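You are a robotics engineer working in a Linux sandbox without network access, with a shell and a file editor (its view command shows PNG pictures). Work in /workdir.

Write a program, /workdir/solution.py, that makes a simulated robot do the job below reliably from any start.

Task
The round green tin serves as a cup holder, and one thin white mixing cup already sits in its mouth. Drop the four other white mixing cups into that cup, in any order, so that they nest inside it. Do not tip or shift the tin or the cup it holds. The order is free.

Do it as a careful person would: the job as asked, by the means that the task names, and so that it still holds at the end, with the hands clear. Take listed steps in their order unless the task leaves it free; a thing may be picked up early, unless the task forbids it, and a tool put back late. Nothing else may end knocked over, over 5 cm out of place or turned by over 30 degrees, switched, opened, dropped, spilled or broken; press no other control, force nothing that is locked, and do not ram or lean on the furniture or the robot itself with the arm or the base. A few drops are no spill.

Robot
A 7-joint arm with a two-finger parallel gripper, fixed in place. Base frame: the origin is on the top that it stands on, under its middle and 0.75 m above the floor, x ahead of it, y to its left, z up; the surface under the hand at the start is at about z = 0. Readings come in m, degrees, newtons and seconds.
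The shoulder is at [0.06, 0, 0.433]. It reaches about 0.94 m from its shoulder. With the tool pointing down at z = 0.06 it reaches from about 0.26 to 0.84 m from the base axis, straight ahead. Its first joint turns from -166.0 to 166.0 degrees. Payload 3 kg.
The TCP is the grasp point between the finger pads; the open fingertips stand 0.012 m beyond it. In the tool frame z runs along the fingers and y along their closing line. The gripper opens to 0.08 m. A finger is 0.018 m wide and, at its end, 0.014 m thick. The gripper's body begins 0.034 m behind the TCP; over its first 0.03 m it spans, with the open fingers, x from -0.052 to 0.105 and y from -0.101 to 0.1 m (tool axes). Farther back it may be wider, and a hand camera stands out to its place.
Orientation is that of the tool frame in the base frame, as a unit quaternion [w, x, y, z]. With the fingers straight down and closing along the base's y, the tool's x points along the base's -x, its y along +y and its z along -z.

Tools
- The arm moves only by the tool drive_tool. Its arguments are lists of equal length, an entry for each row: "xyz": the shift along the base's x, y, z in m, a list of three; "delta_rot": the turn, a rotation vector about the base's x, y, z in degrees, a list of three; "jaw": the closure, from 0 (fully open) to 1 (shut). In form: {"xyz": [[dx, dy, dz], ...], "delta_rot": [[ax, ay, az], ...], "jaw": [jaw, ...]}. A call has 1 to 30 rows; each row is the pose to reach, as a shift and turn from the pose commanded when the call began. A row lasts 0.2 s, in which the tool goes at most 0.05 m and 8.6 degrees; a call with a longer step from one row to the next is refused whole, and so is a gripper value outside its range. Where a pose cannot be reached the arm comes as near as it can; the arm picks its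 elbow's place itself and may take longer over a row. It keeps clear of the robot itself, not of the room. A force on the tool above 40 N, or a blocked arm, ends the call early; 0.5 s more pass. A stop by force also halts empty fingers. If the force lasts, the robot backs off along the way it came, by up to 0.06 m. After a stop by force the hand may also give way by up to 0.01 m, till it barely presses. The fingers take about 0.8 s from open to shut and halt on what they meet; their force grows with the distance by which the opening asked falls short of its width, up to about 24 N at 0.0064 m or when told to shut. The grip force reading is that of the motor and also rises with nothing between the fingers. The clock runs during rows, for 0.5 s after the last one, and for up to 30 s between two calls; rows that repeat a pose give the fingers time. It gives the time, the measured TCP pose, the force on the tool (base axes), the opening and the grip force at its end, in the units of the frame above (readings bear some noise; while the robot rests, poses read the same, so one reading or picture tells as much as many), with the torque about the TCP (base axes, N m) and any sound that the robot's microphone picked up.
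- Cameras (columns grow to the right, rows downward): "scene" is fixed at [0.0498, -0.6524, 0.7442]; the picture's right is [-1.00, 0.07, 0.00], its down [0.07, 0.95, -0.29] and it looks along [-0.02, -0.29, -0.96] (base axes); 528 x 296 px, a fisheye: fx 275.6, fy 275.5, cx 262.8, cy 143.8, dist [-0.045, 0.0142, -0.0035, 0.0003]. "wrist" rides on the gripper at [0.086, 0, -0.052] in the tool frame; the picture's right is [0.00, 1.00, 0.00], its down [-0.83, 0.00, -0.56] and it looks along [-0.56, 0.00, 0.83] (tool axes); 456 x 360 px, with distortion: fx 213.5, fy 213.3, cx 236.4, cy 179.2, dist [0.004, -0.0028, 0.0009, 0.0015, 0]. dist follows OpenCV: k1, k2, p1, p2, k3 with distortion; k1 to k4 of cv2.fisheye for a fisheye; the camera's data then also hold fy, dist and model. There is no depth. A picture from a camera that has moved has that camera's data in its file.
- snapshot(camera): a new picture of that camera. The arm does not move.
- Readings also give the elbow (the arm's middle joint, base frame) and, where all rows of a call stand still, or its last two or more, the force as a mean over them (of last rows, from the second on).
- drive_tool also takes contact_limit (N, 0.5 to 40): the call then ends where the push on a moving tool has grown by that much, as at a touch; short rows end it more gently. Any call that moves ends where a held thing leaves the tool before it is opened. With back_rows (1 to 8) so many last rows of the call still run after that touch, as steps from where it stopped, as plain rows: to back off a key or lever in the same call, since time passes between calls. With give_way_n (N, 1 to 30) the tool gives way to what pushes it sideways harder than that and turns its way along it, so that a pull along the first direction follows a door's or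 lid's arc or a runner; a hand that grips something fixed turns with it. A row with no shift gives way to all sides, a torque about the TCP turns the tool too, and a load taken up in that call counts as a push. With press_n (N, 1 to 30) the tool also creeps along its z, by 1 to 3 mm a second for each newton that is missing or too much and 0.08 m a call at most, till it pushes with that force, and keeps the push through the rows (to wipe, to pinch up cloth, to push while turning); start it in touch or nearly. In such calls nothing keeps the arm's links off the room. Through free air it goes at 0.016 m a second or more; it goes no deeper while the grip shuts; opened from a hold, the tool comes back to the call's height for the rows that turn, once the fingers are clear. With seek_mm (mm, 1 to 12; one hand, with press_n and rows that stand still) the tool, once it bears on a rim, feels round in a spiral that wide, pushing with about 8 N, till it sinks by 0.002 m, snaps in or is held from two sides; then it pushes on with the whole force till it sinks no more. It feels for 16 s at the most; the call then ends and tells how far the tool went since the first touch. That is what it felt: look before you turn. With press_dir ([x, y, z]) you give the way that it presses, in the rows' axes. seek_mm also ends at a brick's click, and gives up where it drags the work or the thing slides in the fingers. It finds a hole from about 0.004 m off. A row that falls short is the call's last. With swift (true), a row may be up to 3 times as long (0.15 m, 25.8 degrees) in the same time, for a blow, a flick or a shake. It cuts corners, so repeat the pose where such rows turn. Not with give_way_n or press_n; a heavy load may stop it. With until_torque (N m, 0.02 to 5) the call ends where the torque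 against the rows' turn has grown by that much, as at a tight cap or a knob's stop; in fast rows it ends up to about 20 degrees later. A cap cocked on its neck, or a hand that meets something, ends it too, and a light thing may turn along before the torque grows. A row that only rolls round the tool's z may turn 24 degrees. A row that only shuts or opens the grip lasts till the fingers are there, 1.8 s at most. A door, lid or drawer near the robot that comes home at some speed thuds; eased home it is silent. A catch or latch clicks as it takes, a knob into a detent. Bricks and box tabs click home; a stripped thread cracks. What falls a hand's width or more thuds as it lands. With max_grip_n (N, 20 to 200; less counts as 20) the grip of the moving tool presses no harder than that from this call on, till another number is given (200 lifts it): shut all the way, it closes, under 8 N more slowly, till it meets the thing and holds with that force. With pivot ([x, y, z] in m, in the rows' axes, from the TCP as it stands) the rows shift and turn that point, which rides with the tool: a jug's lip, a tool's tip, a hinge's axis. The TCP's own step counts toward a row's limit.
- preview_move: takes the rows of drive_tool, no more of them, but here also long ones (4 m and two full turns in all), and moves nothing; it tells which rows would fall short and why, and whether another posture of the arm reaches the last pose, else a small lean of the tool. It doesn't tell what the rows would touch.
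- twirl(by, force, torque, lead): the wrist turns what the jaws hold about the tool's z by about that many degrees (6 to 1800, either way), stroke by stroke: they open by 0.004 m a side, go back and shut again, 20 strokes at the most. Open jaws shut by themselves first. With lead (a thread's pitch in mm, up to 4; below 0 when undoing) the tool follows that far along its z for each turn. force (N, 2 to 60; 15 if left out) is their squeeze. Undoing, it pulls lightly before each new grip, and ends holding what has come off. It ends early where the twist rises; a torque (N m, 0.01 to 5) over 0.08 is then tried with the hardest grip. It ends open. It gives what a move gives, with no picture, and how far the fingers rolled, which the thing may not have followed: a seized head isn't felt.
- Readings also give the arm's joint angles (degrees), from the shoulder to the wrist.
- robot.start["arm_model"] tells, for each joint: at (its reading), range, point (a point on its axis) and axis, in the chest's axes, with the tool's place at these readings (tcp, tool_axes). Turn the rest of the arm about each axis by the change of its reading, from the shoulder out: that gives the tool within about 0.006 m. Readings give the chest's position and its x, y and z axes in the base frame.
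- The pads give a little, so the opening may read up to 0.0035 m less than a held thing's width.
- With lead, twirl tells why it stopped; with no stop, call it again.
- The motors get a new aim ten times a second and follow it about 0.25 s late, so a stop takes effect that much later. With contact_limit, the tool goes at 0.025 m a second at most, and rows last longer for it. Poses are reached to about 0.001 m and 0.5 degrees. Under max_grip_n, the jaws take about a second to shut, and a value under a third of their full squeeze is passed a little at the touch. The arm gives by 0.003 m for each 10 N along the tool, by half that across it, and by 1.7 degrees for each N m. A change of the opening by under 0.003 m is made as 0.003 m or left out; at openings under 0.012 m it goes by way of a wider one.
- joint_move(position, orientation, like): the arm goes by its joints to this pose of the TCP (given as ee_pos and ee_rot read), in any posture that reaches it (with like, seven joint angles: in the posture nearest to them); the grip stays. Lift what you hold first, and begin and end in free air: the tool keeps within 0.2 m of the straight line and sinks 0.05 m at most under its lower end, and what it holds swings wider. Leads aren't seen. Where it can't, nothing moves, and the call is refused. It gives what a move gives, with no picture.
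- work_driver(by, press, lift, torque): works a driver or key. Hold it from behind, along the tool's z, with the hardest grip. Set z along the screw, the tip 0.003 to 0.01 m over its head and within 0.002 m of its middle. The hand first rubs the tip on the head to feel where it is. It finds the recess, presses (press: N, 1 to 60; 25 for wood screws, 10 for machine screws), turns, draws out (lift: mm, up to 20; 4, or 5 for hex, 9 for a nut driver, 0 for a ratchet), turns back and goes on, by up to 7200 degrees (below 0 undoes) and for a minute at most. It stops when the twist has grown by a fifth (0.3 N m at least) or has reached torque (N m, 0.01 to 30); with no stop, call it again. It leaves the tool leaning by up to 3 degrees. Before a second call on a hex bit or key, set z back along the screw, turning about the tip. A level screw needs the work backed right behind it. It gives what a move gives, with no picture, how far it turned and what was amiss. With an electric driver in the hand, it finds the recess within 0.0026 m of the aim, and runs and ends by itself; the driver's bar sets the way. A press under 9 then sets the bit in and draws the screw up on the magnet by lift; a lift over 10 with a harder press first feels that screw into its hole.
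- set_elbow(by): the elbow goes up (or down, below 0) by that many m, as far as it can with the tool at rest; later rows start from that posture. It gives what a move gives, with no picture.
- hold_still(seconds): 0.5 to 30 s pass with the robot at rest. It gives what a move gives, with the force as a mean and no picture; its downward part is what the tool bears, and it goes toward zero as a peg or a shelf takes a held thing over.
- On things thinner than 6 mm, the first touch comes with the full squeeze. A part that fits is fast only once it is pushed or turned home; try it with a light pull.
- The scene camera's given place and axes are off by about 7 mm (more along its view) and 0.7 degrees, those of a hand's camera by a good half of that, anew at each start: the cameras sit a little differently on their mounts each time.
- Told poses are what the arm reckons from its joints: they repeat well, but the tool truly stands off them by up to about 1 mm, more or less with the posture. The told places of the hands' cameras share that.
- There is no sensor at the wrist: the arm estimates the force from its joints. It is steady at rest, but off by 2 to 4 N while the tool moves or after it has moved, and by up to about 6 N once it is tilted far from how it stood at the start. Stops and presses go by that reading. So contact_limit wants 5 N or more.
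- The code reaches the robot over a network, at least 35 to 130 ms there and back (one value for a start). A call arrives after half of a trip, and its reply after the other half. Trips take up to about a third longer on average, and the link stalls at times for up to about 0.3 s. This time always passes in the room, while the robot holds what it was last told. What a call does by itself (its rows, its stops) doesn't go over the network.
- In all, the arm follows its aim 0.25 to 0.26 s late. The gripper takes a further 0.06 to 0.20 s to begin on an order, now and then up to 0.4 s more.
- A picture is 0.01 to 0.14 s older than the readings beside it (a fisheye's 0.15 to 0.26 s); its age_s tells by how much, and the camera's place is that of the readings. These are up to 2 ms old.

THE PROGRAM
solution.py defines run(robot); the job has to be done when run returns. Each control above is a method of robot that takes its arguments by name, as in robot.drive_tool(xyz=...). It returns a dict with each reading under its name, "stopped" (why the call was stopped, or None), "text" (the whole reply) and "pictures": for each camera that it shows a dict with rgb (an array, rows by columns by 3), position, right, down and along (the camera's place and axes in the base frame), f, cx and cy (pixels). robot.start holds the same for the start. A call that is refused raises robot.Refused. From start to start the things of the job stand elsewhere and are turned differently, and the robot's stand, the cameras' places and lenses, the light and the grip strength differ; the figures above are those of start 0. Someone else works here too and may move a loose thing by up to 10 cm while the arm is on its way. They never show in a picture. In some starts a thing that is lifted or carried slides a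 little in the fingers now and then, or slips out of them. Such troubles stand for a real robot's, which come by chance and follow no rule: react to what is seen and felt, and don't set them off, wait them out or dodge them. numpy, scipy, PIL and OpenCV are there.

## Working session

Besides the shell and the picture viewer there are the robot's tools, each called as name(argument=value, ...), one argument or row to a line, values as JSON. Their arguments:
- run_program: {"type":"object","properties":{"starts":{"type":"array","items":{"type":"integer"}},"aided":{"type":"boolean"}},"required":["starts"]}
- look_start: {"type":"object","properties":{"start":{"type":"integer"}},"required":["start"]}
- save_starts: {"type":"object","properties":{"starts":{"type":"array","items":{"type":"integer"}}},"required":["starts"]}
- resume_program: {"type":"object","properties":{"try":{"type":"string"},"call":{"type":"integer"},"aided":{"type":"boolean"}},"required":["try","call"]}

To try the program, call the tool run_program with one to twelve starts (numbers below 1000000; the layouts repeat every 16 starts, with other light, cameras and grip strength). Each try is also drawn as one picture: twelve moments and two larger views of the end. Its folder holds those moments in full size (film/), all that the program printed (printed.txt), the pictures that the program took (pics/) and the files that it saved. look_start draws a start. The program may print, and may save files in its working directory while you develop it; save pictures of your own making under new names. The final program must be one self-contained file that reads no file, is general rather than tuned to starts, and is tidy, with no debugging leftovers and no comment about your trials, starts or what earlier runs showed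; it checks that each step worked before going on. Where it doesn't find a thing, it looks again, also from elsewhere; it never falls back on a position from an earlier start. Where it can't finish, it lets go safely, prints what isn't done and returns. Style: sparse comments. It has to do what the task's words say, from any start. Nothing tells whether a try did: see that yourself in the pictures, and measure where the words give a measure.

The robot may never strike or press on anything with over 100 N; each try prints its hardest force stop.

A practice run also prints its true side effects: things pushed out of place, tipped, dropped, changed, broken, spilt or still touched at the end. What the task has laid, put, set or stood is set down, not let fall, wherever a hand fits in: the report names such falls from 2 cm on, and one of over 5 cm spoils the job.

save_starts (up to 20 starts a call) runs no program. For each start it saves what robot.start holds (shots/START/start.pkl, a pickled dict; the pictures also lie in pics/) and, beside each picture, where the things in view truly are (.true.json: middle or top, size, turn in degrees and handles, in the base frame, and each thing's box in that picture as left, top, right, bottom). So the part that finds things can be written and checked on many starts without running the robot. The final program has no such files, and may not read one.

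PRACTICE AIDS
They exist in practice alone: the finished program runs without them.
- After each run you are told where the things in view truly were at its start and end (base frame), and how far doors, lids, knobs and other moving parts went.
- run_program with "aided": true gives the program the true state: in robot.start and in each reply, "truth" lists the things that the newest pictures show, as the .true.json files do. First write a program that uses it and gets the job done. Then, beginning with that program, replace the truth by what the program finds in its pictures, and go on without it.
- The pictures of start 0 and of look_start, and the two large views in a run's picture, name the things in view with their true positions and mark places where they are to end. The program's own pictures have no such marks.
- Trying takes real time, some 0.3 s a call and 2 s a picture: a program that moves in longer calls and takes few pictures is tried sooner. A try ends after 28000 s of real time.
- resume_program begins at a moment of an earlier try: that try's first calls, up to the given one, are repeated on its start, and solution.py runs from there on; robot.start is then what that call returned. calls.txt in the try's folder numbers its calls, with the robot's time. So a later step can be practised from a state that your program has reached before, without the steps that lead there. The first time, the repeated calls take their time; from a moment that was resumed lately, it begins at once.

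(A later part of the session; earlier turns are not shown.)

run_program(
  starts=[0,1,4,5,6,7,8,9,10,11,13,14],
  aided=true,
)

```text
start 0: the program ran to its end; ended at 108 s after 98 calls; force stops 0; side effects: none; picture: runs/004_start0/film.png
truly, at the start (base frame, m): mixing cup middle [0.125, -0.485, 0.023], turned -83.0 degrees; cup top [0.02, -0.45, 0.1], turned -90.0 degrees; mixing cup middle [0.042, -0.214, 0.023], turned -168.0 degrees; mixing cup middle [0.07, -0.644, 0.023], turned 56.0 degrees; mixing cup middle [0.086, -0.798, 0.023], turned -86.0 degrees; mixing cup middle [0.02, -0.45, 0.117], turned -90.0 degrees; tea tin middle [0.02, -0.45, 0.06], turned -90.0 degrees
truly, at the end (base frame, m): mixing cup middle [0.02, -0.45, 0.127], turned -131.0 degrees; cup top [0.019, -0.45, 0.102], turned -91.0 degrees; mixing cup middle [0.021, -0.45, 0.14], turned -110.0 degrees; mixing cup middle [0.02, -0.45, 0.135], turned 40.0 degrees; mixing cup middle [0.022, -0.45, 0.145], turned -140.0 degrees; mixing cup middle [0.02, -0.45, 0.119], turned -91.0 degrees; tea tin middle [0.02, -0.45, 0.06], turned -90.0 degrees; circuit board jig middle [0.215, -0.5, 0.007], turned -90.0 degrees; small gear middle [0.195, -0.36, 0.008], turned -90.0 degrees; fume fan rotor middle [0.329, -0.371, 0.07], turned to -0.0 degrees (shut 0.0, open 360.0); solder reel middle [0.31, -0.483, 0.013], turned -90.0 degrees; fume fan middle [0.33, -0.37, 0.065], turned -70.0 degrees; soldering iron middle [0.266, -0.615, 0.033], turned -90.0 degrees; soldering iron rest middle [0.285, -0.615, 0.021], turned 90.0 degrees; soldering heat dial middle [0.434, -0.502, 0.075], turned to 0.0 degrees (shut 0.0, open 140.0); ultrasonic bath lid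 middle [0.33, -0.14, 0.146], turned -90.0 degrees
truly, parts that move: ultrasonic bath start button slides from 0 (shut) to 2 (open) mm: -0 at the start, -0 to -0 on the way, -0 at the end; fume fan rotor turns from 0 (shut) to 360 (open) degrees: -0 at the start, -0 to -0 on the way, -0 at the end; fume fan switch turns from -22 (shut) to 22 (open) degrees: -22 at the start, -22 to -22 on the way, -22 at the end; tweezers leg turns from 0 (shut) to 6 (open) degrees: -0 at the start, -0 to -0 on the way, -0 at the end; charger mode switch turns from -22 (shut) to 22 (open) degrees: -22 at the start, -22 to -22 on the way, -22 at the end; charger start button slides from 0 (shut) to 2 (open) mm: -0 at the start, -0 to -0 on the way, -0 at the end; charger current dial turns from 0 (shut) to 100 (open) degrees: 0 at the start, 0 to 0 on the way, 0 at the end; soldering heat dial turns from 0 (shut) to 140 (open) degrees: 0 at the start, 0 to 0 on the way, 0 at the end
inhand [ 1. -2. -2.] 2; inhand [ 1. -0. -0.] 1; inhand [-1. -2.  1.] 1; inhand [ 1. -1.  0.] 1; []

start 1: the program ran to its end; ended at 107 s after 98 calls; force stops 0; side effects: none; picture: runs/004_start1/film.png
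truly, at the start (base frame, m): mixing cup middle [0.578, -0.043, 0.023], turned 114.0 degrees; cup top [0.45, 0.02, 0.1], turned 0.0 degrees; mixing cup middle [0.242, -0.052, 0.023], turned -152.0 degrees; mixing cup middle [0.694, 0.112, 0.023], turned -37.0 degrees; mixing cup middle [0.868, 0.041, 0.023], turned -177.0 degrees; mixing cup middle [0.45, 0.02, 0.117], turned 0.0 degrees
truly, at the end (base frame, m): mixing cup middle [0.45, 0.02, 0.126], turned 103.0 degrees; cup top [0.45, 0.02, 0.1], turned 0.0 degrees; mixing cup middle [0.45, 0.02, 0.132], turned 166.0 degrees; mixing cup middle [0.45, 0.02, 0.137], turned -72.0 degrees; mixing cup middle [0.45, 0.02, 0.145], turned 126.0 degrees; mixing cup middle [0.45, 0.02, 0.118], turned 0.0 degrees; tea tin middle [0.45, 0.02, 0.06], turned 0.0 degrees; small gear middle [0.36, 0.195, 0.008], turned 0.0 degrees; circuit board jig middle [0.5, 0.215, 0.007], turned 0.0 degrees; large gear middle [0.3, 0.2, 0.008], turned 0.0 degrees; fume fan rotor middle [0.37, 0.329, 0.07], turned to -0.0 degrees (shut 0.0, open 360.0); solder reel middle [0.483, 0.31, 0.013], turned 0.0 degrees; fume fan middle [0.37, 0.33, 0.065], turned 20.0 degrees; soldering iron middle [0.615, 0.266, 0.033], turned 0.0 degrees; sponge middle [0.2, 0.185, 0.016]; soldering iron rest middle [0.615, 0.285, 0.021], turned -180.0 degrees
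truly, parts that move: fume fan rotor turns from 0 (shut) to 360 (open) degrees: -0 at the start, -0 to -0 on the way, -0 at the end; fume fan switch turns from -22 (shut) to 22 (open) degrees: -22 at the start, -22 to -22 on the way, -22 at the end; ultrasonic bath start button slides from 0 (shut) to 2 (open) mm: -0 at the start, -0 to -0 on the way, -0 at the end; tweezers leg turns from 0 (shut) to 6 (open) degrees: -0 at the start, -0 to -0 on the way, -0 at the end; servo tester dial turns from 0 (shut) to 140 (open) degrees: 0 at the start, 0 to 0 on the way, 0 at the end; servo tester switch turns from -22 (shut) to 22 (open) degrees: -22 at the start, -22 to -22 on the way, -22 at the end; charger mode switch turns from -22 (shut) to 22 (open) degrees: -22 at the start, -22 to -22 on the way, -22 at the end; charger start button slides from 0 (shut) to 2 (open) mm: -0 at the start, -0 to -0 on the way, -0 at the end
inhand [1. 1. 0.] 0; inhand [1. 1. 0.] 1; inhand [-0. -0. -0.] 0; inhand [-0. -0. -0.] 1; []

start 4: the program ran to its end; ended at 110 s after 98 calls; force stops 0; side effects: none; picture: runs/004_start4/film.png
truly, at the start (base frame, m): mixing cup middle [0.718, -0.041, 0.023], turned 115.0 degrees; cup top [0.45, 0.02, 0.1], turned 0.0 degrees; mixing cup middle [0.379, 0.117, 0.023], turned 87.0 degrees; mixing cup middle [0.594, 0.089, 0.023], turned -119.0 degrees; mixing cup middle [0.872, 0.015, 0.023], turned 104.0 degrees
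truly, at the end (base frame, m): mixing cup middle [0.449, 0.02, 0.137], turned 108.0 degrees; cup top [0.45, 0.02, 0.1], turned 0.0 degrees; mixing cup middle [0.45, 0.02, 0.126], turned 140.0 degrees; mixing cup middle [0.45, 0.02, 0.131], turned -132.0 degrees; mixing cup middle [0.449, 0.02, 0.142], turned 48.0 degrees; mixing cup middle [0.45, 0.02, 0.118], turned 0.0 degrees; tea tin middle [0.45, 0.02, 0.06], turned 0.0 degrees; small gear middle [0.36, 0.195, 0.008], turned 0.0 degrees; circuit board jig middle [0.5, 0.215, 0.007], turned 0.0 degrees; fume fan switch middle [0.372, 0.325, 0.143], turned to -22.0 degrees (shut -22.0, open 22.0); large gear middle [0.3, 0.2, 0.008], turned 0.0 degrees; solder reel middle [0.483, 0.31, 0.013], turned 0.0 degrees; fume fan middle [0.37, 0.33, 0.065], turned 20.0 degrees; soldering iron middle [0.615, 0.266, 0.033], turned 0.0 degrees; sponge middle [0.2, 0.185, 0.016]; soldering iron rest middle [0.615, 0.285, 0.021], turned -180.0 degrees
truly, parts that move: fume fan switch turns from -22 (shut) to 22 (open) degrees: -22 at the start, -22 to -22 on the way, -22 at the end; fume fan rotor turns from 0 (shut) to 360 (open) degrees: -0 at the start, -0 to -0 on the way, -0 at the end; ultrasonic bath start button slides from 0 (shut) to 2 (open) mm: -0 at the start, -0 to -0 on the way, -0 at the end; tweezers leg turns from 0 (shut) to 6 (open) degrees: -0 at the start, -0 to -0 on the way, -0 at the end; charger mode switch turns from -22 (shut) to 22 (open) degrees: -22 at the start, -22 to -22 on the way, -22 at the end; charger start button slides from 0 (shut) to 2 (open) mm: -0 at the start, -0 to -0 on the way, -0 at the end; servo tester dial turns from 0 (shut) to 140 (open) degrees: 0 at the start, 0 to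 0 on the way, 0 at the end; servo tester switch turns from -22 (shut) to 22 (open) degrees: -22 at the start, -22 to -22 on the way, -22 at the end
inhand [-1. -1. -1.] 1; inhand [ 1. -1.  0.] 1; inhand [ 2.  0. -0.] 1; inhand [-2. -0. -1.] 1; []

start 5: the program ran to its end; ended at 111 s after 98 calls; force stops 0; side effects: none; picture: runs/004_start5/film.png
truly, at the start (base frame, m): mixing cup middle [0.785, -0.054, 0.023], turned -180.0 degrees; cup top [0.45, 0.02, 0.1], turned 0.0 degrees; mixing cup middle [0.345, 0.11, 0.023], turned 176.0 degrees; mixing cup middle [0.556, 0.097, 0.023], turned 158.0 degrees; mixing cup middle [0.798, 0.083, 0.023], turned 92.0 degrees; mixing cup middle [0.45, 0.02, 0.117], turned 0.0 degrees; tea tin middle [0.45, 0.02, 0.06], turned 0.0 degrees; fume fan switch middle [0.372, 0.325, 0.143], turned to -22.0 degrees (shut -22.0, open 22.0); circuit board jig middle [0.5, 0.215, 0.007], turned 0.0 degrees; small gear middle [0.36, 0.195, 0.008], turned 0.0 degrees; fume fan rotor middle [0.37, 0.329, 0.07], turned to -0.0 degrees (shut 0.0, open 360.0); large gear middle [0.3, 0.2, 0.008], turned 0.0 degrees; soldering iron middle [0.615, 0.266, 0.033], turned 0.0 degrees; solder reel middle [0.483, 0.31, 0.013], turned 0.0 degrees; fume fan middle [0.37, 0.33, 0.065], turned 20.0 degrees; soldering iron rest middle [0.615, 0.285, 0.021], turned -180.0 degrees
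truly, at the end (base frame, m): mixing cup middle [0.45, 0.02, 0.137], turned -163.0 degrees; cup top [0.45, 0.02, 0.101], turned 0.0 degrees; mixing cup middle [0.45, 0.02, 0.132], turned -166.0 degrees; mixing cup middle [0.45, 0.02, 0.126], turned 103.0 degrees; mixing cup middle [0.45, 0.02, 0.145], turned 64.0 degrees; mixing cup middle [0.45, 0.02, 0.118], turned 0.0 degrees; tea tin middle [0.45, 0.02, 0.06], turned 0.0 degrees; small gear middle [0.36, 0.195, 0.008], turned 0.0 degrees; circuit board jig middle [0.5, 0.215, 0.007], turned 0.0 degrees; fume fan switch middle [0.372, 0.325, 0.143], turned to -22.0 degrees (shut -22.0, open 22.0); large gear middle [0.3, 0.2, 0.008], turned 0.0 degrees; fume fan rotor middle [0.37, 0.329, 0.07], turned to -0.0 degrees (shut 0.0, open 360.0); solder reel middle [0.483, 0.31, 0.013], turned 0.0 degrees; fume fan middle [0.37, 0.33, 0.065], turned 20.0 degrees; soldering iron middle [0.615, 0.266, 0.033], turned 0.0 degrees; soldering iron rest middle [0.615, 0.285, 0.021], turned -180.0 degrees
truly, parts that move: fume fan switch turns from -22 (shut) to 22 (open) degrees: -22 at the start, -22 to -22 on the way, -22 at the end; fume fan rotor turns from 0 (shut) to 360 (open) degrees: -0 at the start, -0 to -0 on the way, -0 at the end; ultrasonic bath start button slides from 0 (shut) to 2 (open) mm: -0 at the start, -0 to -0 on the way, -0 at the end; tweezers leg turns from 0 (shut) to 6 (open) degrees: -0 at the start, -0 to -0 on the way, -0 at the end; servo tester dial turns from 0 (shut) to 140 (open) degrees: 0 at the start, 0 to 0 on the way, 0 at the end; servo tester switch turns from -22 (shut) to 22 (open) degrees: -22 at the start, -22 to -22 on the way, -22 at the end; charger mode switch turns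 from -22 (shut) to 22 (open) degrees: -22 at the start, -22 to -22 on the way, -22 at the end; charger start button slides from 0 (shut) to 2 (open) mm: -0 at the start, -0 to -0 on the way, -0 at the end
inhand [ 1.  0. -0.] 1; inhand [-1. -2.  0.] 1; inhand [-0.  0. -0.] 1; inhand [ 0. -2.  0.] 1; []

start 6: the program ran to its end; ended at 102 s after 98 calls; force stops 0; side effects: none; picture: runs/004_start6/film.png
truly, at the start (base frame, m): mixing cup middle [0.605, -0.043, 0.023], turned 10.0 degrees; cup top [0.45, 0.02, 0.1], turned 0.0 degrees; mixing cup middle [0.213, -0.036, 0.023], turned 172.0 degrees; mixing cup middle [0.57, 0.095, 0.023], turned 53.0 degrees; mixing cup middle [0.873, -0.018, 0.023], turned -81.0 degrees; mixing cup middle [0.45, 0.02, 0.117], turned 0.0 degrees; soldering iron middle [0.615, 0.266, 0.033], turned 0.0 degrees; fume fan rotor middle [0.37, 0.329, 0.07], turned to -0.0 degrees (shut 0.0, open 360.0); tea tin middle [0.45, 0.02, 0.06], turned 0.0 degrees; circuit board jig middle [0.5, 0.215, 0.007], turned 0.0 degrees; soldering station switch middle [0.548, 0.427, 0.077], turned to -22.0 degrees (shut -22.0, open 22.0); fume fan middle [0.37, 0.33, 0.065], turned 20.0 degrees; solder reel middle [0.483, 0.31, 0.013], turned 0.0 degrees; soldering heat dial middle [0.502, 0.434, 0.075], turned to 0.0 degrees (shut 0.0, open 140.0); soldering iron rest middle [0.615, 0.285, 0.021], turned -180.0 degrees; small gear middle [0.36, 0.195, 0.008], turned 0.0 degrees
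truly, at the end (base frame, m): mixing cup middle [0.45, 0.02, 0.129], turned -3.0 degrees; cup top [0.45, 0.02, 0.101], turned 0.0 degrees; mixing cup middle [0.45, 0.02, 0.134], turned 116.0 degrees; mixing cup middle [0.45, 0.02, 0.124], turned 59.0 degrees; mixing cup middle [0.45, 0.02, 0.142], turned -134.0 degrees; mixing cup middle [0.45, 0.02, 0.118], turned 0.0 degrees; tea tin middle [0.45, 0.02, 0.06], turned 0.0 degrees; small gear middle [0.36, 0.195, 0.008], turned 0.0 degrees; circuit board jig middle [0.5, 0.215, 0.007], turned 0.0 degrees; large gear middle [0.3, 0.2, 0.008], turned 0.0 degrees; fume fan rotor middle [0.37, 0.329, 0.07], turned to -0.0 degrees (shut 0.0, open 360.0); solder reel middle [0.483, 0.31, 0.013], turned 0.0 degrees; fume fan middle [0.37, 0.33, 0.065], turned 20.0 degrees; soldering iron middle [0.615, 0.266, 0.033], turned 0.0 degrees; sponge middle [0.2, 0.185, 0.016]; soldering iron rest middle [0.615, 0.285, 0.021], turned -180.0 degrees
truly, parts that move: fume fan rotor turns from 0 (shut) to 360 (open) degrees: -0 at the start, -0 to -0 on the way, -0 at the end; soldering station switch turns from -22 (shut) to 22 (open) degrees: -22 at the start, -22 to -22 on the way, -22 at the end; soldering heat dial turns from 0 (shut) to 140 (open) degrees: 0 at the start, 0 to 0 on the way, 0 at the end; fume fan switch turns from -22 (shut) to 22 (open) degrees: -22 at the start, -22 to -22 on the way, -22 at the end; ultrasonic bath start button slides from 0 (shut) to 2 (open) mm: -0 at the start, -0 to -0 on the way, -0 at the end; tweezers leg turns from 0 (shut) to 6 (open) degrees: -0 at the start, -0 to -0 on the way, -0 at the end; charger mode switch turns from -22 (shut) to 22 (open) degrees: -22 at the start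, -22 to -22 on the way, -22 at the end; servo tester switch turns from -22 (shut) to 22 (open) degrees: -22 at the start, -22 to -22 on the way, -22 at the end
inhand [ 1. -1.  0.] 1; inhand [-0.  1. -1.] 1; inhand [-2. -0.  4.] 1; inhand [-1. -1.  0.] 1; []

start 7: the program ran to its end; ended at 116 s after 98 calls; force stops 0; side effects: none; picture: runs/004_start7/film.png
truly, at the start (base frame, m): mixing cup middle [0.306, 0.029, 0.023], turned 1.0 degrees; cup top [0.45, -0.02, 0.1], turned 180.0 degrees; mixing cup middle [0.813, -0.009, 0.023], turned 53.0 degrees; mixing cup middle [0.348, -0.086, 0.023], turned -177.0 degrees; mixing cup middle [0.192, -0.112, 0.023], turned -172.0 degrees; mixing cup middle [0.45, -0.02, 0.117], turned 180.0 degrees; tea tin middle [0.45, -0.02, 0.06], turned 180.0 degrees
truly, at the end (base frame, m): mixing cup middle [0.45, -0.02, 0.129], turned 29.0 degrees; cup top [0.45, -0.02, 0.1], turned -180.0 degrees; mixing cup middle [0.45, -0.02, 0.143], turned 19.0 degrees; mixing cup middle [0.45, -0.02, 0.123], turned 149.0 degrees; mixing cup middle [0.45, -0.02, 0.135], turned -86.0 degrees; mixing cup middle [0.45, -0.02, 0.118], turned -180.0 degrees; tea tin middle [0.45, -0.02, 0.06], turned -180.0 degrees; small gear middle [0.54, -0.195, 0.008], turned 180.0 degrees; circuit board jig middle [0.4, -0.215, 0.007], turned 180.0 degrees; large gear middle [0.6, -0.2, 0.008], turned 180.0 degrees; fume fan switch middle [0.528, -0.325, 0.143], turned to -22.0 degrees (shut -22.0, open 22.0); sponge middle [0.7, -0.185, 0.016]; fume fan rotor middle [0.529, -0.329, 0.07], turned to -0.0 degrees (shut 0.0, open 360.0); solder reel middle [0.417, -0.31, 0.013], turned 180.0 degrees; fume fan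 middle [0.53, -0.33, 0.065], turned -160.0 degrees; soldering iron middle [0.285, -0.266, 0.033], turned -180.0 degrees
truly, parts that move: fume fan rotor turns from 0 (shut) to 360 (open) degrees: -0 at the start, -0 to -0 on the way, -0 at the end; fume fan switch turns from -22 (shut) to 22 (open) degrees: -22 at the start, -22 to -22 on the way, -22 at the end; ultrasonic bath start button slides from 0 (shut) to 2 (open) mm: -0 at the start, -0 to -0 on the way, -0 at the end; tweezers leg turns from 0 (shut) to 6 (open) degrees: -0 at the start, -0 to -0 on the way, -0 at the end; soldering heat dial turns from 0 (shut) to 140 (open) degrees: 0 at the start, 0 to 0 on the way, 0 at the end; charger mode switch turns from -22 (shut) to 22 (open) degrees: -22 at the start, -22 to -22 on the way, -22 at the end; charger start button slides from 0 (shut) to 2 (open) mm: -0 at the start, -0 to -0 on the way, -0 at the end; test servo horn turns from -60 (shut) to 60 (open) degrees: -20 at the start, -20 to -20 on the way, -20 at the end
inhand [0. 1. 0.] 1; inhand [-0. -0. -0.] 1; inhand [-2.  1.  2.] 1; inhand [1. 0. 1.] 0; []

start 8: the program ran to its end; ended at 121 s after 106 calls; force stops 0; side effects: none; picture: runs/004_start8/film.png
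truly, at the start (base frame, m): mixing cup middle [0.745, 0.01, 0.023], turned -44.0 degrees; cup top [0.45, 0.02, 0.1], turned 0.0 degrees; mixing cup middle [0.446, 0.132, 0.023], turned 0.0 degrees; mixing cup middle [0.599, 0.005, 0.023], turned -53.0 degrees; mixing cup middle [0.906, -0.036, 0.023], turned -6.0 degrees; fume fan switch middle [0.372, 0.325, 0.143], turned to -22.0 degrees (shut -22.0, open 22.0); mixing cup middle [0.45, 0.02, 0.117], turned 0.0 degrees; fume fan rotor middle [0.37, 0.329, 0.07], turned to -0.0 degrees (shut 0.0, open 360.0); spray can middle [0.52, 0.56, 0.661], turned 0.0 degrees; soldering station switch middle [0.548, 0.427, 0.077], turned to -22.0 degrees (shut -22.0, open 22.0); fume fan middle [0.37, 0.33, 0.065], turned 20.0 degrees; soldering heat dial middle [0.502, 0.434, 0.075], turned to 0.0 degrees (shut 0.0, open 140.0); soldering iron middle [0.615, 0.266, 0.033], turned 0.0 degrees; circuit board jig middle [0.5, 0.215, 0.007], turned 0.0 degrees; solder reel middle [0.483, 0.31, 0.013], turned 0.0 degrees; tea tin middle [0.45, 0.02, 0.06], turned 0.0 degrees
truly, at the end (base frame, m): mixing cup middle [0.45, 0.02, 0.137], turned -72.0 degrees; cup top [0.45, 0.02, 0.101], turned 0.0 degrees; mixing cup middle [0.45, 0.02, 0.123], turned -149.0 degrees; mixing cup middle [0.45, 0.02, 0.129], turned -63.0 degrees; mixing cup middle [0.449, 0.02, 0.142], turned -71.0 degrees; mixing cup middle [0.45, 0.02, 0.118], turned 0.0 degrees; tea tin middle [0.45, 0.02, 0.06], turned 0.0 degrees; small gear middle [0.36, 0.195, 0.008], turned 0.0 degrees; circuit board jig middle [0.5, 0.215, 0.007], turned 0.0 degrees; fume fan rotor middle [0.37, 0.329, 0.07], turned to -0.0 degrees (shut 0.0, open 360.0); solder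 reel middle [0.483, 0.31, 0.013], turned 0.0 degrees; fume fan middle [0.37, 0.33, 0.065], turned 20.0 degrees; soldering iron middle [0.615, 0.266, 0.033], turned 0.0 degrees; soldering iron rest middle [0.615, 0.285, 0.021], turned -180.0 degrees; soldering heat dial middle [0.502, 0.434, 0.075], turned to 0.0 degrees (shut 0.0, open 140.0); tweezers leg middle [0.761, 0.182, 0.004], turned to -0.0 degrees (shut 0.0, open 6.0)
truly, parts that move: fume fan switch turns from -22 (shut) to 22 (open) degrees: -22 at the start, -22 to -22 on the way, -22 at the end; fume fan rotor turns from 0 (shut) to 360 (open) degrees: -0 at the start, -0 to -0 on the way, -0 at the end; soldering station switch turns from -22 (shut) to 22 (open) degrees: -22 at the start, -22 to -22 on the way, -22 at the end; soldering heat dial turns from 0 (shut) to 140 (open) degrees: 0 at the start, 0 to 0 on the way, 0 at the end; ultrasonic bath start button slides from 0 (shut) to 2 (open) mm: -0 at the start, -0 to -0 on the way, -0 at the end; tweezers leg turns from 0 (shut) to 6 (open) degrees: -0 at the start, -0 to -0 on the way, -0 at the end; servo tester dial turns from 0 (shut) to 140 (open) degrees: 0 at the start, 0 to 0 on the way, 0 at the end; servo tester switch turns from -22 (shut) to 22 (open) degrees: -22 at the start, -22 to -22 on the way, -22 at the end
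MOVED2 [0.446 0.132 0.046] [([0.745, 0.01, 0.023], 0), ([0.392, 0.1, 0.023], 0), ([0.599, 0.005, 0.023], 0), ([0.906, -0.036, 0.023], 0), ([0.45, 0.02, 0.117], 0)]
inhand [ 1.  1. -0.] 2; inhand [-1.  1.  1.] 1; inhand [ 1. -1.  0.] 0; inhand [-2. -0. -0.] 1; []

start 9: the program ran to its end; ended at 106 s after 98 calls; force stops 0; side effects: none; picture: runs/004_start9/film.png
truly, at the start (base frame, m): mixing cup middle [0.588, -0.039, 0.023], turned 103.0 degrees; cup top [0.45, 0.02, 0.1], turned 0.0 degrees; mixing cup middle [0.341, 0.0, 0.023], turned -124.0 degrees; mixing cup middle [0.496, 0.12, 0.023], turned -12.0 degrees; mixing cup middle [0.764, 0.083, 0.023], turned 102.0 degrees; mixing cup middle [0.45, 0.02, 0.117], turned 0.0 degrees; fume fan switch middle [0.372, 0.325, 0.143], turned to -22.0 degrees (shut -22.0, open 22.0); tea tin middle [0.45, 0.02, 0.06], turned 0.0 degrees; fume fan rotor middle [0.37, 0.329, 0.07], turned to -0.0 degrees (shut 0.0, open 360.0)
truly, at the end (base frame, m): mixing cup middle [0.45, 0.02, 0.137], turned 98.0 degrees; cup top [0.45, 0.02, 0.101], turned 0.0 degrees; mixing cup middle [0.45, 0.02, 0.124], turned -154.0 degrees; mixing cup middle [0.45, 0.02, 0.132], turned -52.0 degrees; mixing cup middle [0.45, 0.02, 0.145], turned 77.0 degrees; mixing cup middle [0.45, 0.02, 0.118], turned 0.0 degrees; tea tin middle [0.45, 0.02, 0.06], turned 0.0 degrees; small gear middle [0.36, 0.195, 0.008], turned 0.0 degrees; circuit board jig middle [0.5, 0.215, 0.007], turned 0.0 degrees; large gear middle [0.3, 0.2, 0.008], turned 0.0 degrees; fume fan rotor middle [0.37, 0.329, 0.07], turned to -0.0 degrees (shut 0.0, open 360.0); solder reel middle [0.483, 0.31, 0.013], turned 0.0 degrees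; fume fan middle [0.37, 0.33, 0.065], turned 20.0 degrees; soldering iron middle [0.615, 0.266, 0.033], turned 0.0 degrees; sponge middle [0.2, 0.185, 0.016]; soldering iron rest middle [0.615, 0.285, 0.021], turned -180.0 degrees
truly, parts that move: fume fan switch turns from -22 (shut) to 22 (open) degrees: -22 at the start, -22 to -22 on the way, -22 at the end; fume fan rotor turns from 0 (shut) to 360 (open) degrees: -0 at the start, -0 to -0 on the way, -0 at the end; ultrasonic bath start button slides from 0 (shut) to 2 (open) mm: -0 at the start, -0 to -0 on the way, -0 at the end; tweezers leg turns from 0 (shut) to 6 (open) degrees: -0 at the start, -0 to -0 on the way, -0 at the end; servo tester dial turns from 0 (shut) to 140 (open) degrees: 0 at the start, 0 to 0 on the way, 0 at the end; servo tester switch turns from -22 (shut) to 22 (open) degrees: -22 at the start, -22 to -22 on the way, -22 at the end; charger mode switch turns from -22 (shut) to 22 (open) degrees: -22 at the start, -22 to -22 on the way, -22 at the end; charger start button slides from 0 (shut) to 2 (open) mm: -0 at the start, -0 to -0 on the way, -0 at the end
inhand [-2.  3.  1.] 3; inhand [ 1. -1.  0.] 1; inhand [-0.  0. -0.] 1; inhand [-1. -0. -0.] 1; []

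start 10: the program ran to its end; ended at 116 s after 100 calls; force stops 0; side effects: none; picture: runs/004_start10/film.png
truly, at the start (base frame, m): mixing cup middle [0.777, 0.066, 0.023], turned -116.0 degrees; cup top [0.45, 0.02, 0.1], turned 0.0 degrees; mixing cup middle [0.218, 0.077, 0.023], turned -101.0 degrees; mixing cup middle [0.584, 0.087, 0.023], turned -140.0 degrees; mixing cup middle [0.92, 0.12, 0.023], turned 42.0 degrees; mixing cup middle [0.45, 0.02, 0.117], turned 0.0 degrees
truly, at the end (base frame, m): mixing cup middle [0.45, 0.02, 0.135], turned -144.0 degrees; cup top [0.45, 0.02, 0.101], turned 0.0 degrees; mixing cup middle [0.45, 0.02, 0.13], turned 95.0 degrees; mixing cup middle [0.45, 0.02, 0.123], turned 179.0 degrees; mixing cup middle [0.45, 0.02, 0.144], turned -42.0 degrees; mixing cup middle [0.45, 0.02, 0.118], turned 0.0 degrees; tea tin middle [0.45, 0.02, 0.06], turned 0.0 degrees; small gear middle [0.36, 0.195, 0.008], turned 0.0 degrees; circuit board jig middle [0.5, 0.215, 0.007], turned 0.0 degrees; large gear middle [0.3, 0.2, 0.008], turned 0.0 degrees; fume fan rotor middle [0.37, 0.329, 0.07], turned to -0.0 degrees (shut 0.0, open 360.0); solder reel middle [0.483, 0.31, 0.013], turned 0.0 degrees; fume fan middle [0.37, 0.33, 0.065], turned 20.0 degrees; soldering iron middle [0.615, 0.266, 0.033], turned 0.0 degrees; sponge middle [0.2, 0.185, 0.016]; soldering iron rest middle [0.615, 0.285, 0.021], turned -180.0 degrees
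truly, parts that move: fume fan rotor turns from 0 (shut) to 360 (open) degrees: -0 at the start, -0 to -0 on the way, -0 at the end; ultrasonic bath start button slides from 0 (shut) to 2 (open) mm: -0 at the start, -0 to -0 on the way, -0 at the end; fume fan switch turns from -22 (shut) to 22 (open) degrees: -22 at the start, -22 to -22 on the way, -22 at the end; tweezers leg turns from 0 (shut) to 6 (open) degrees: -0 at the start, -0 to -0 on the way, -0 at the end; servo tester dial turns from 0 (shut) to 140 (open) degrees: 0 at the start, 0 to 0 on the way, 0 at the end; servo tester switch turns from -22 (shut) to 22 (open) degrees: -22 at the start, -22 to -22 on the way, -22 at the end; charger mode switch turns from -22 (shut) to 22 (open) degrees: -22 at the start, -22 to -22 on the way, -22 at the end; charger start button slides from 0 (shut) to 2 (open) mm: -0 at the start, -0 to -0 on the way, -0 at the end
inhand [-0.  1.  0.] 1; inhand [-2.  1.  1.] 2; inhand [ 0. -1.  0.] 0; inhand [-1. -1.  0.] 1; []

start 11: the program ran to its end; ended at 105 s after 98 calls; force stops 0; side effects: none; picture: runs/004_start11/film.png
truly, at the start (base frame, m): mixing cup middle [0.562, -0.057, 0.023], turned 125.0 degrees; cup top [0.45, 0.02, 0.1], turned 0.0 degrees; mixing cup middle [0.234, 0.031, 0.023], turned -82.0 degrees; mixing cup middle [0.587, 0.078, 0.023], turned 12.0 degrees; mixing cup middle [0.745, 0.109, 0.023], turned -32.0 degrees; fume fan switch middle [0.372, 0.325, 0.143], turned to -22.0 degrees (shut -22.0, open 22.0); mixing cup middle [0.45, 0.02, 0.117], turned 0.0 degrees; fume fan rotor middle [0.37, 0.329, 0.07], turned to -0.0 degrees (shut 0.0, open 360.0); tea tin middle [0.45, 0.02, 0.06], turned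 0.0 degrees; fume fan middle [0.37, 0.33, 0.065], turned 20.0 degrees; circuit board jig middle [0.5, 0.215, 0.007], turned 0.0 degrees; small gear middle [0.36, 0.195, 0.008], turned 0.0 degrees; solder reel middle [0.483, 0.31, 0.013], turned 0.0 degrees; soldering iron middle [0.615, 0.266, 0.033], turned 0.0 degrees; large gear middle [0.3, 0.2, 0.008], turned 0.0 degrees; soldering heat dial middle [0.502, 0.434, 0.075], turned to 0.0 degrees (shut 0.0, open 140.0)
truly, at the end (base frame, m): mixing cup middle [0.45, 0.02, 0.126], turned 111.0 degrees; cup top [0.45, 0.02, 0.101], turned 0.0 degrees; mixing cup middle [0.45, 0.019, 0.136], turned -130.0 degrees; mixing cup middle [0.45, 0.02, 0.131], turned -39.0 degrees; mixing cup middle [0.449, 0.019, 0.142], turned -70.0 degrees; mixing cup middle [0.45, 0.02, 0.118], turned 0.0 degrees; tea tin middle [0.45, 0.02, 0.06], turned 0.0 degrees; small gear middle [0.36, 0.195, 0.008], turned 0.0 degrees; circuit board jig middle [0.5, 0.215, 0.007], turned 0.0 degrees; large gear middle [0.3, 0.2, 0.008], turned 0.0 degrees; fume fan rotor middle [0.37, 0.329, 0.07], turned to -0.0 degrees (shut 0.0, open 360.0); solder reel middle [0.483, 0.31, 0.013], turned 0.0 degrees; fume fan middle [0.37, 0.33, 0.065], turned 20.0 degrees; soldering iron middle [0.615, 0.266, 0.033], turned 0.0 degrees; sponge middle [0.2, 0.185, 0.016]; soldering iron rest middle [0.615, 0.285, 0.021], turned -180.0 degrees
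truly, parts that move: fume fan switch turns from -22 (shut) to 22 (open) degrees: -22 at the start, -22 to -22 on the way, -22 at the end; fume fan rotor turns from 0 (shut) to 360 (open) degrees: -0 at the start, -0 to -0 on the way, -0 at the end; soldering heat dial turns from 0 (shut) to 140 (open) degrees: 0 at the start, 0 to 0 on the way, 0 at the end; ultrasonic bath start button slides from 0 (shut) to 2 (open) mm: -0 at the start, -0 to -0 on the way, -0 at the end; tweezers leg turns from 0 (shut) to 6 (open) degrees: -0 at the start, -0 to -0 on the way, -0 at the end; charger mode switch turns from -22 (shut) to 22 (open) degrees: -22 at the start, -22 to -22 on the way, -22 at the end; servo tester dial turns from 0 (shut) to 140 (open) degrees: 0 at the start, 0 to 0 on the way, 0 at the end; charger start button slides from 0 (shut) to 2 (open) mm: -0 at the start, -0 to -0 on the way, -0 at the end
inhand [-1.  1.  0.] 1; inhand [ 3. -0.  1.] 3; inhand [-2.  1.  0.] 1; inhand [ 0. -1.  5.] 1; []

start 13: the program ran to its end; ended at 105 s after 98 calls; force stops 0; side effects: none; picture: runs/004_start13/film.png
truly, at the start (base frame, m): mixing cup middle [0.328, -0.419, 0.023], turned -161.0 degrees; cup top [0.297, -0.269, 0.1], turned -45.0 degrees; mixing cup middle [0.112, -0.201, 0.023], turned 148.0 degrees; mixing cup middle [0.457, -0.377, 0.023], turned -150.0 degrees; mixing cup middle [0.695, -0.532, 0.023], turned 1.0 degrees; mixing cup middle [0.297, -0.269, 0.117], turned -45.0 degrees; tea tin middle [0.297, -0.269, 0.06], turned -45.0 degrees; fume fan switch middle [0.457, 0.003, 0.143], turned to -22.0 degrees (shut -22.0, open 22.0)
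truly, at the end (base frame, m): mixing cup middle [0.297, -0.269, 0.124], turned -164.0 degrees; cup top [0.297, -0.269, 0.101], turned -45.0 degrees; mixing cup middle [0.297, -0.269, 0.134], turned 102.0 degrees; mixing cup middle [0.297, -0.269, 0.129], turned -167.0 degrees; mixing cup middle [0.297, -0.268, 0.14], turned -79.0 degrees; mixing cup middle [0.297, -0.269, 0.118], turned -45.0 degrees; tea tin middle [0.297, -0.269, 0.06], turned -45.0 degrees; circuit board jig middle [0.47, -0.166, 0.007], turned -45.0 degrees; small gear middle [0.357, -0.081, 0.008], turned -45.0 degrees; large gear middle [0.318, -0.035, 0.008], turned -45.0 degrees; fume fan rotor middle [0.459, 0.006, 0.07], turned to -0.0 degrees (shut 0.0, open 360.0); solder reel middle [0.525, -0.087, 0.013], turned -45.0 degrees; fume fan middle [0.46, 0.007, 0.065], turned -25.0 degrees; soldering iron middle [0.588, -0.211, 0.033], turned -45.0 degrees; soldering iron rest middle [0.601, -0.198, 0.021], turned 135.0 degrees; tweezers middle [0.643, -0.375, 0.005], turned -41.0 degrees
truly, parts that move: fume fan switch turns from -22 (shut) to 22 (open) degrees: -22 at the start, -22 to -22 on the way, -22 at the end; fume fan rotor turns from 0 (shut) to 360 (open) degrees: -0 at the start, -0 to -0 on the way, -0 at the end; ultrasonic bath start button slides from 0 (shut) to 2 (open) mm: -0 at the start, -0 to -0 on the way, -0 at the end; tweezers leg turns from 0 (shut) to 6 (open) degrees: -0 at the start, -0 to -0 on the way, -0 at the end; charger mode switch turns from -22 (shut) to 22 (open) degrees: -22 at the start, -22 to -22 on the way, -22 at the end; charger start button slides from 0 (shut) to 2 (open) mm: -0 at the start, -0 to -0 on the way, -0 at the end; servo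 tester dial turns from 0 (shut) to 140 (open) degrees: 0 at the start, 0 to 0 on the way, 0 at the end; servo tester switch turns from -22 (shut) to 22 (open) degrees: -22 at the start, -22 to -22 on the way, -22 at the end
inhand [1. 1. 0.] 0; inhand [ 0.  0. -1.] 0; inhand [-1.  1.  3.] 2; inhand [-0. -0. -0.] 0; []

start 14: the program ran to its end; ended at 111 s after 98 calls; force stops 0; side effects: none; picture: runs/004_start14/film.png
truly, at the start (base frame, m): mixing cup middle [0.07, -0.681, 0.023], turned 118.0 degrees; cup top [0.02, -0.45, 0.1], turned -90.0 degrees; mixing cup middle [0.082, -0.201, 0.023], turned 71.0 degrees; mixing cup middle [0.068, -0.558, 0.023], turned -15.0 degrees; mixing cup middle [0.112, -0.863, 0.023], turned -70.0 degrees; fume fan switch middle [0.325, -0.372, 0.143], turned to -22.0 degrees (shut -22.0, open 22.0); fume fan rotor middle [0.329, -0.371, 0.07], turned to -0.0 degrees (shut 0.0, open 360.0); soldering heat dial middle [0.434, -0.502, 0.075], turned to 0.0 degrees (shut 0.0, open 140.0); spray can middle [0.56, -0.52, 0.661], turned -90.0 degrees; fume fan middle [0.33, -0.37, 0.065], turned -70.0 degrees; soldering station switch middle [0.427, -0.548, 0.077], turned to -22.0 degrees (shut -22.0, open 22.0); top left parts cabinet drawer middle [0.691, -0.471, 0.233], slid to 0.0 (shut 0.0, open 0.125); shock absorber middle [0.681, -0.451, 0.213], turned 0.0 degrees; ultrasonic bath lid middle [0.33, -0.14, 0.146], turned -90.0 degrees; shock absorber middle [0.681, -0.491, 0.213], turned 0.0 degrees; spray can middle [0.56, -0.6, 0.661], turned -70.0 degrees
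truly, at the end (base frame, m): mixing cup middle [0.02, -0.45, 0.131], turned 99.0 degrees; cup top [0.02, -0.45, 0.101], turned -90.0 degrees; mixing cup middle [0.02, -0.45, 0.136], turned -20.0 degrees; mixing cup middle [0.02, -0.45, 0.126], turned -21.0 degrees; mixing cup middle [0.02, -0.45, 0.142], turned -168.0 degrees; mixing cup middle [0.02, -0.45, 0.118], turned -90.0 degrees; tea tin middle [0.02, -0.45, 0.06], turned -90.0 degrees; circuit board jig middle [0.215, -0.5, 0.007], turned -90.0 degrees; small gear middle [0.195, -0.36, 0.008], turned -90.0 degrees; fume fan middle [0.33, -0.37, 0.065], turned -70.0 degrees; soldering iron middle [0.266, -0.615, 0.033], turned -90.0 degrees; soldering iron rest middle [0.285, -0.615, 0.021], turned 90.0 degrees; soldering heat dial middle [0.434, -0.502, 0.075], turned to 0.0 degrees (shut 0.0, open 140.0); ultrasonic bath lid middle [0.33, -0.14, 0.146], turned -90.0 degrees; charging tile middle [0.243, -0.785, 0.003], turned -90.0 degrees; charger mode switch middle [0.292, -0.78, 0.039], turned to -22.0 degrees (shut -22.0, open 22.0)
truly, parts that move: fume fan switch turns from -22 (shut) to 22 (open) degrees: -22 at the start, -22 to -22 on the way, -22 at the end; fume fan rotor turns from 0 (shut) to 360 (open) degrees: -0 at the start, -0 to -0 on the way, -0 at the end; soldering heat dial turns from 0 (shut) to 140 (open) degrees: 0 at the start, 0 to 0 on the way, 0 at the end; soldering station switch turns from -22 (shut) to 22 (open) degrees: -22 at the start, -22 to -22 on the way, -22 at the end; top left parts cabinet drawer slides from 0 (shut) to 125 (open) mm: 0 at the start, 0 to 0 on the way, 0 at the end; ultrasonic bath start button slides from 0 (shut) to 2 (open) mm: -0 at the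 start, -0 to -0 on the way, -0 at the end; charger mode switch turns from -22 (shut) to 22 (open) degrees: -22 at the start, -22 to -22 on the way, -22 at the end; charger start button slides from 0 (shut) to 2 (open) mm: -0 at the start, -0 to -0 on the way, -0 at the end
inhand [ 0. -0. -0.] 1; inhand [1. 1. 0.] 1; inhand [2. 0. 2.] 2; inhand [2. 0. 1.] 1; []
```

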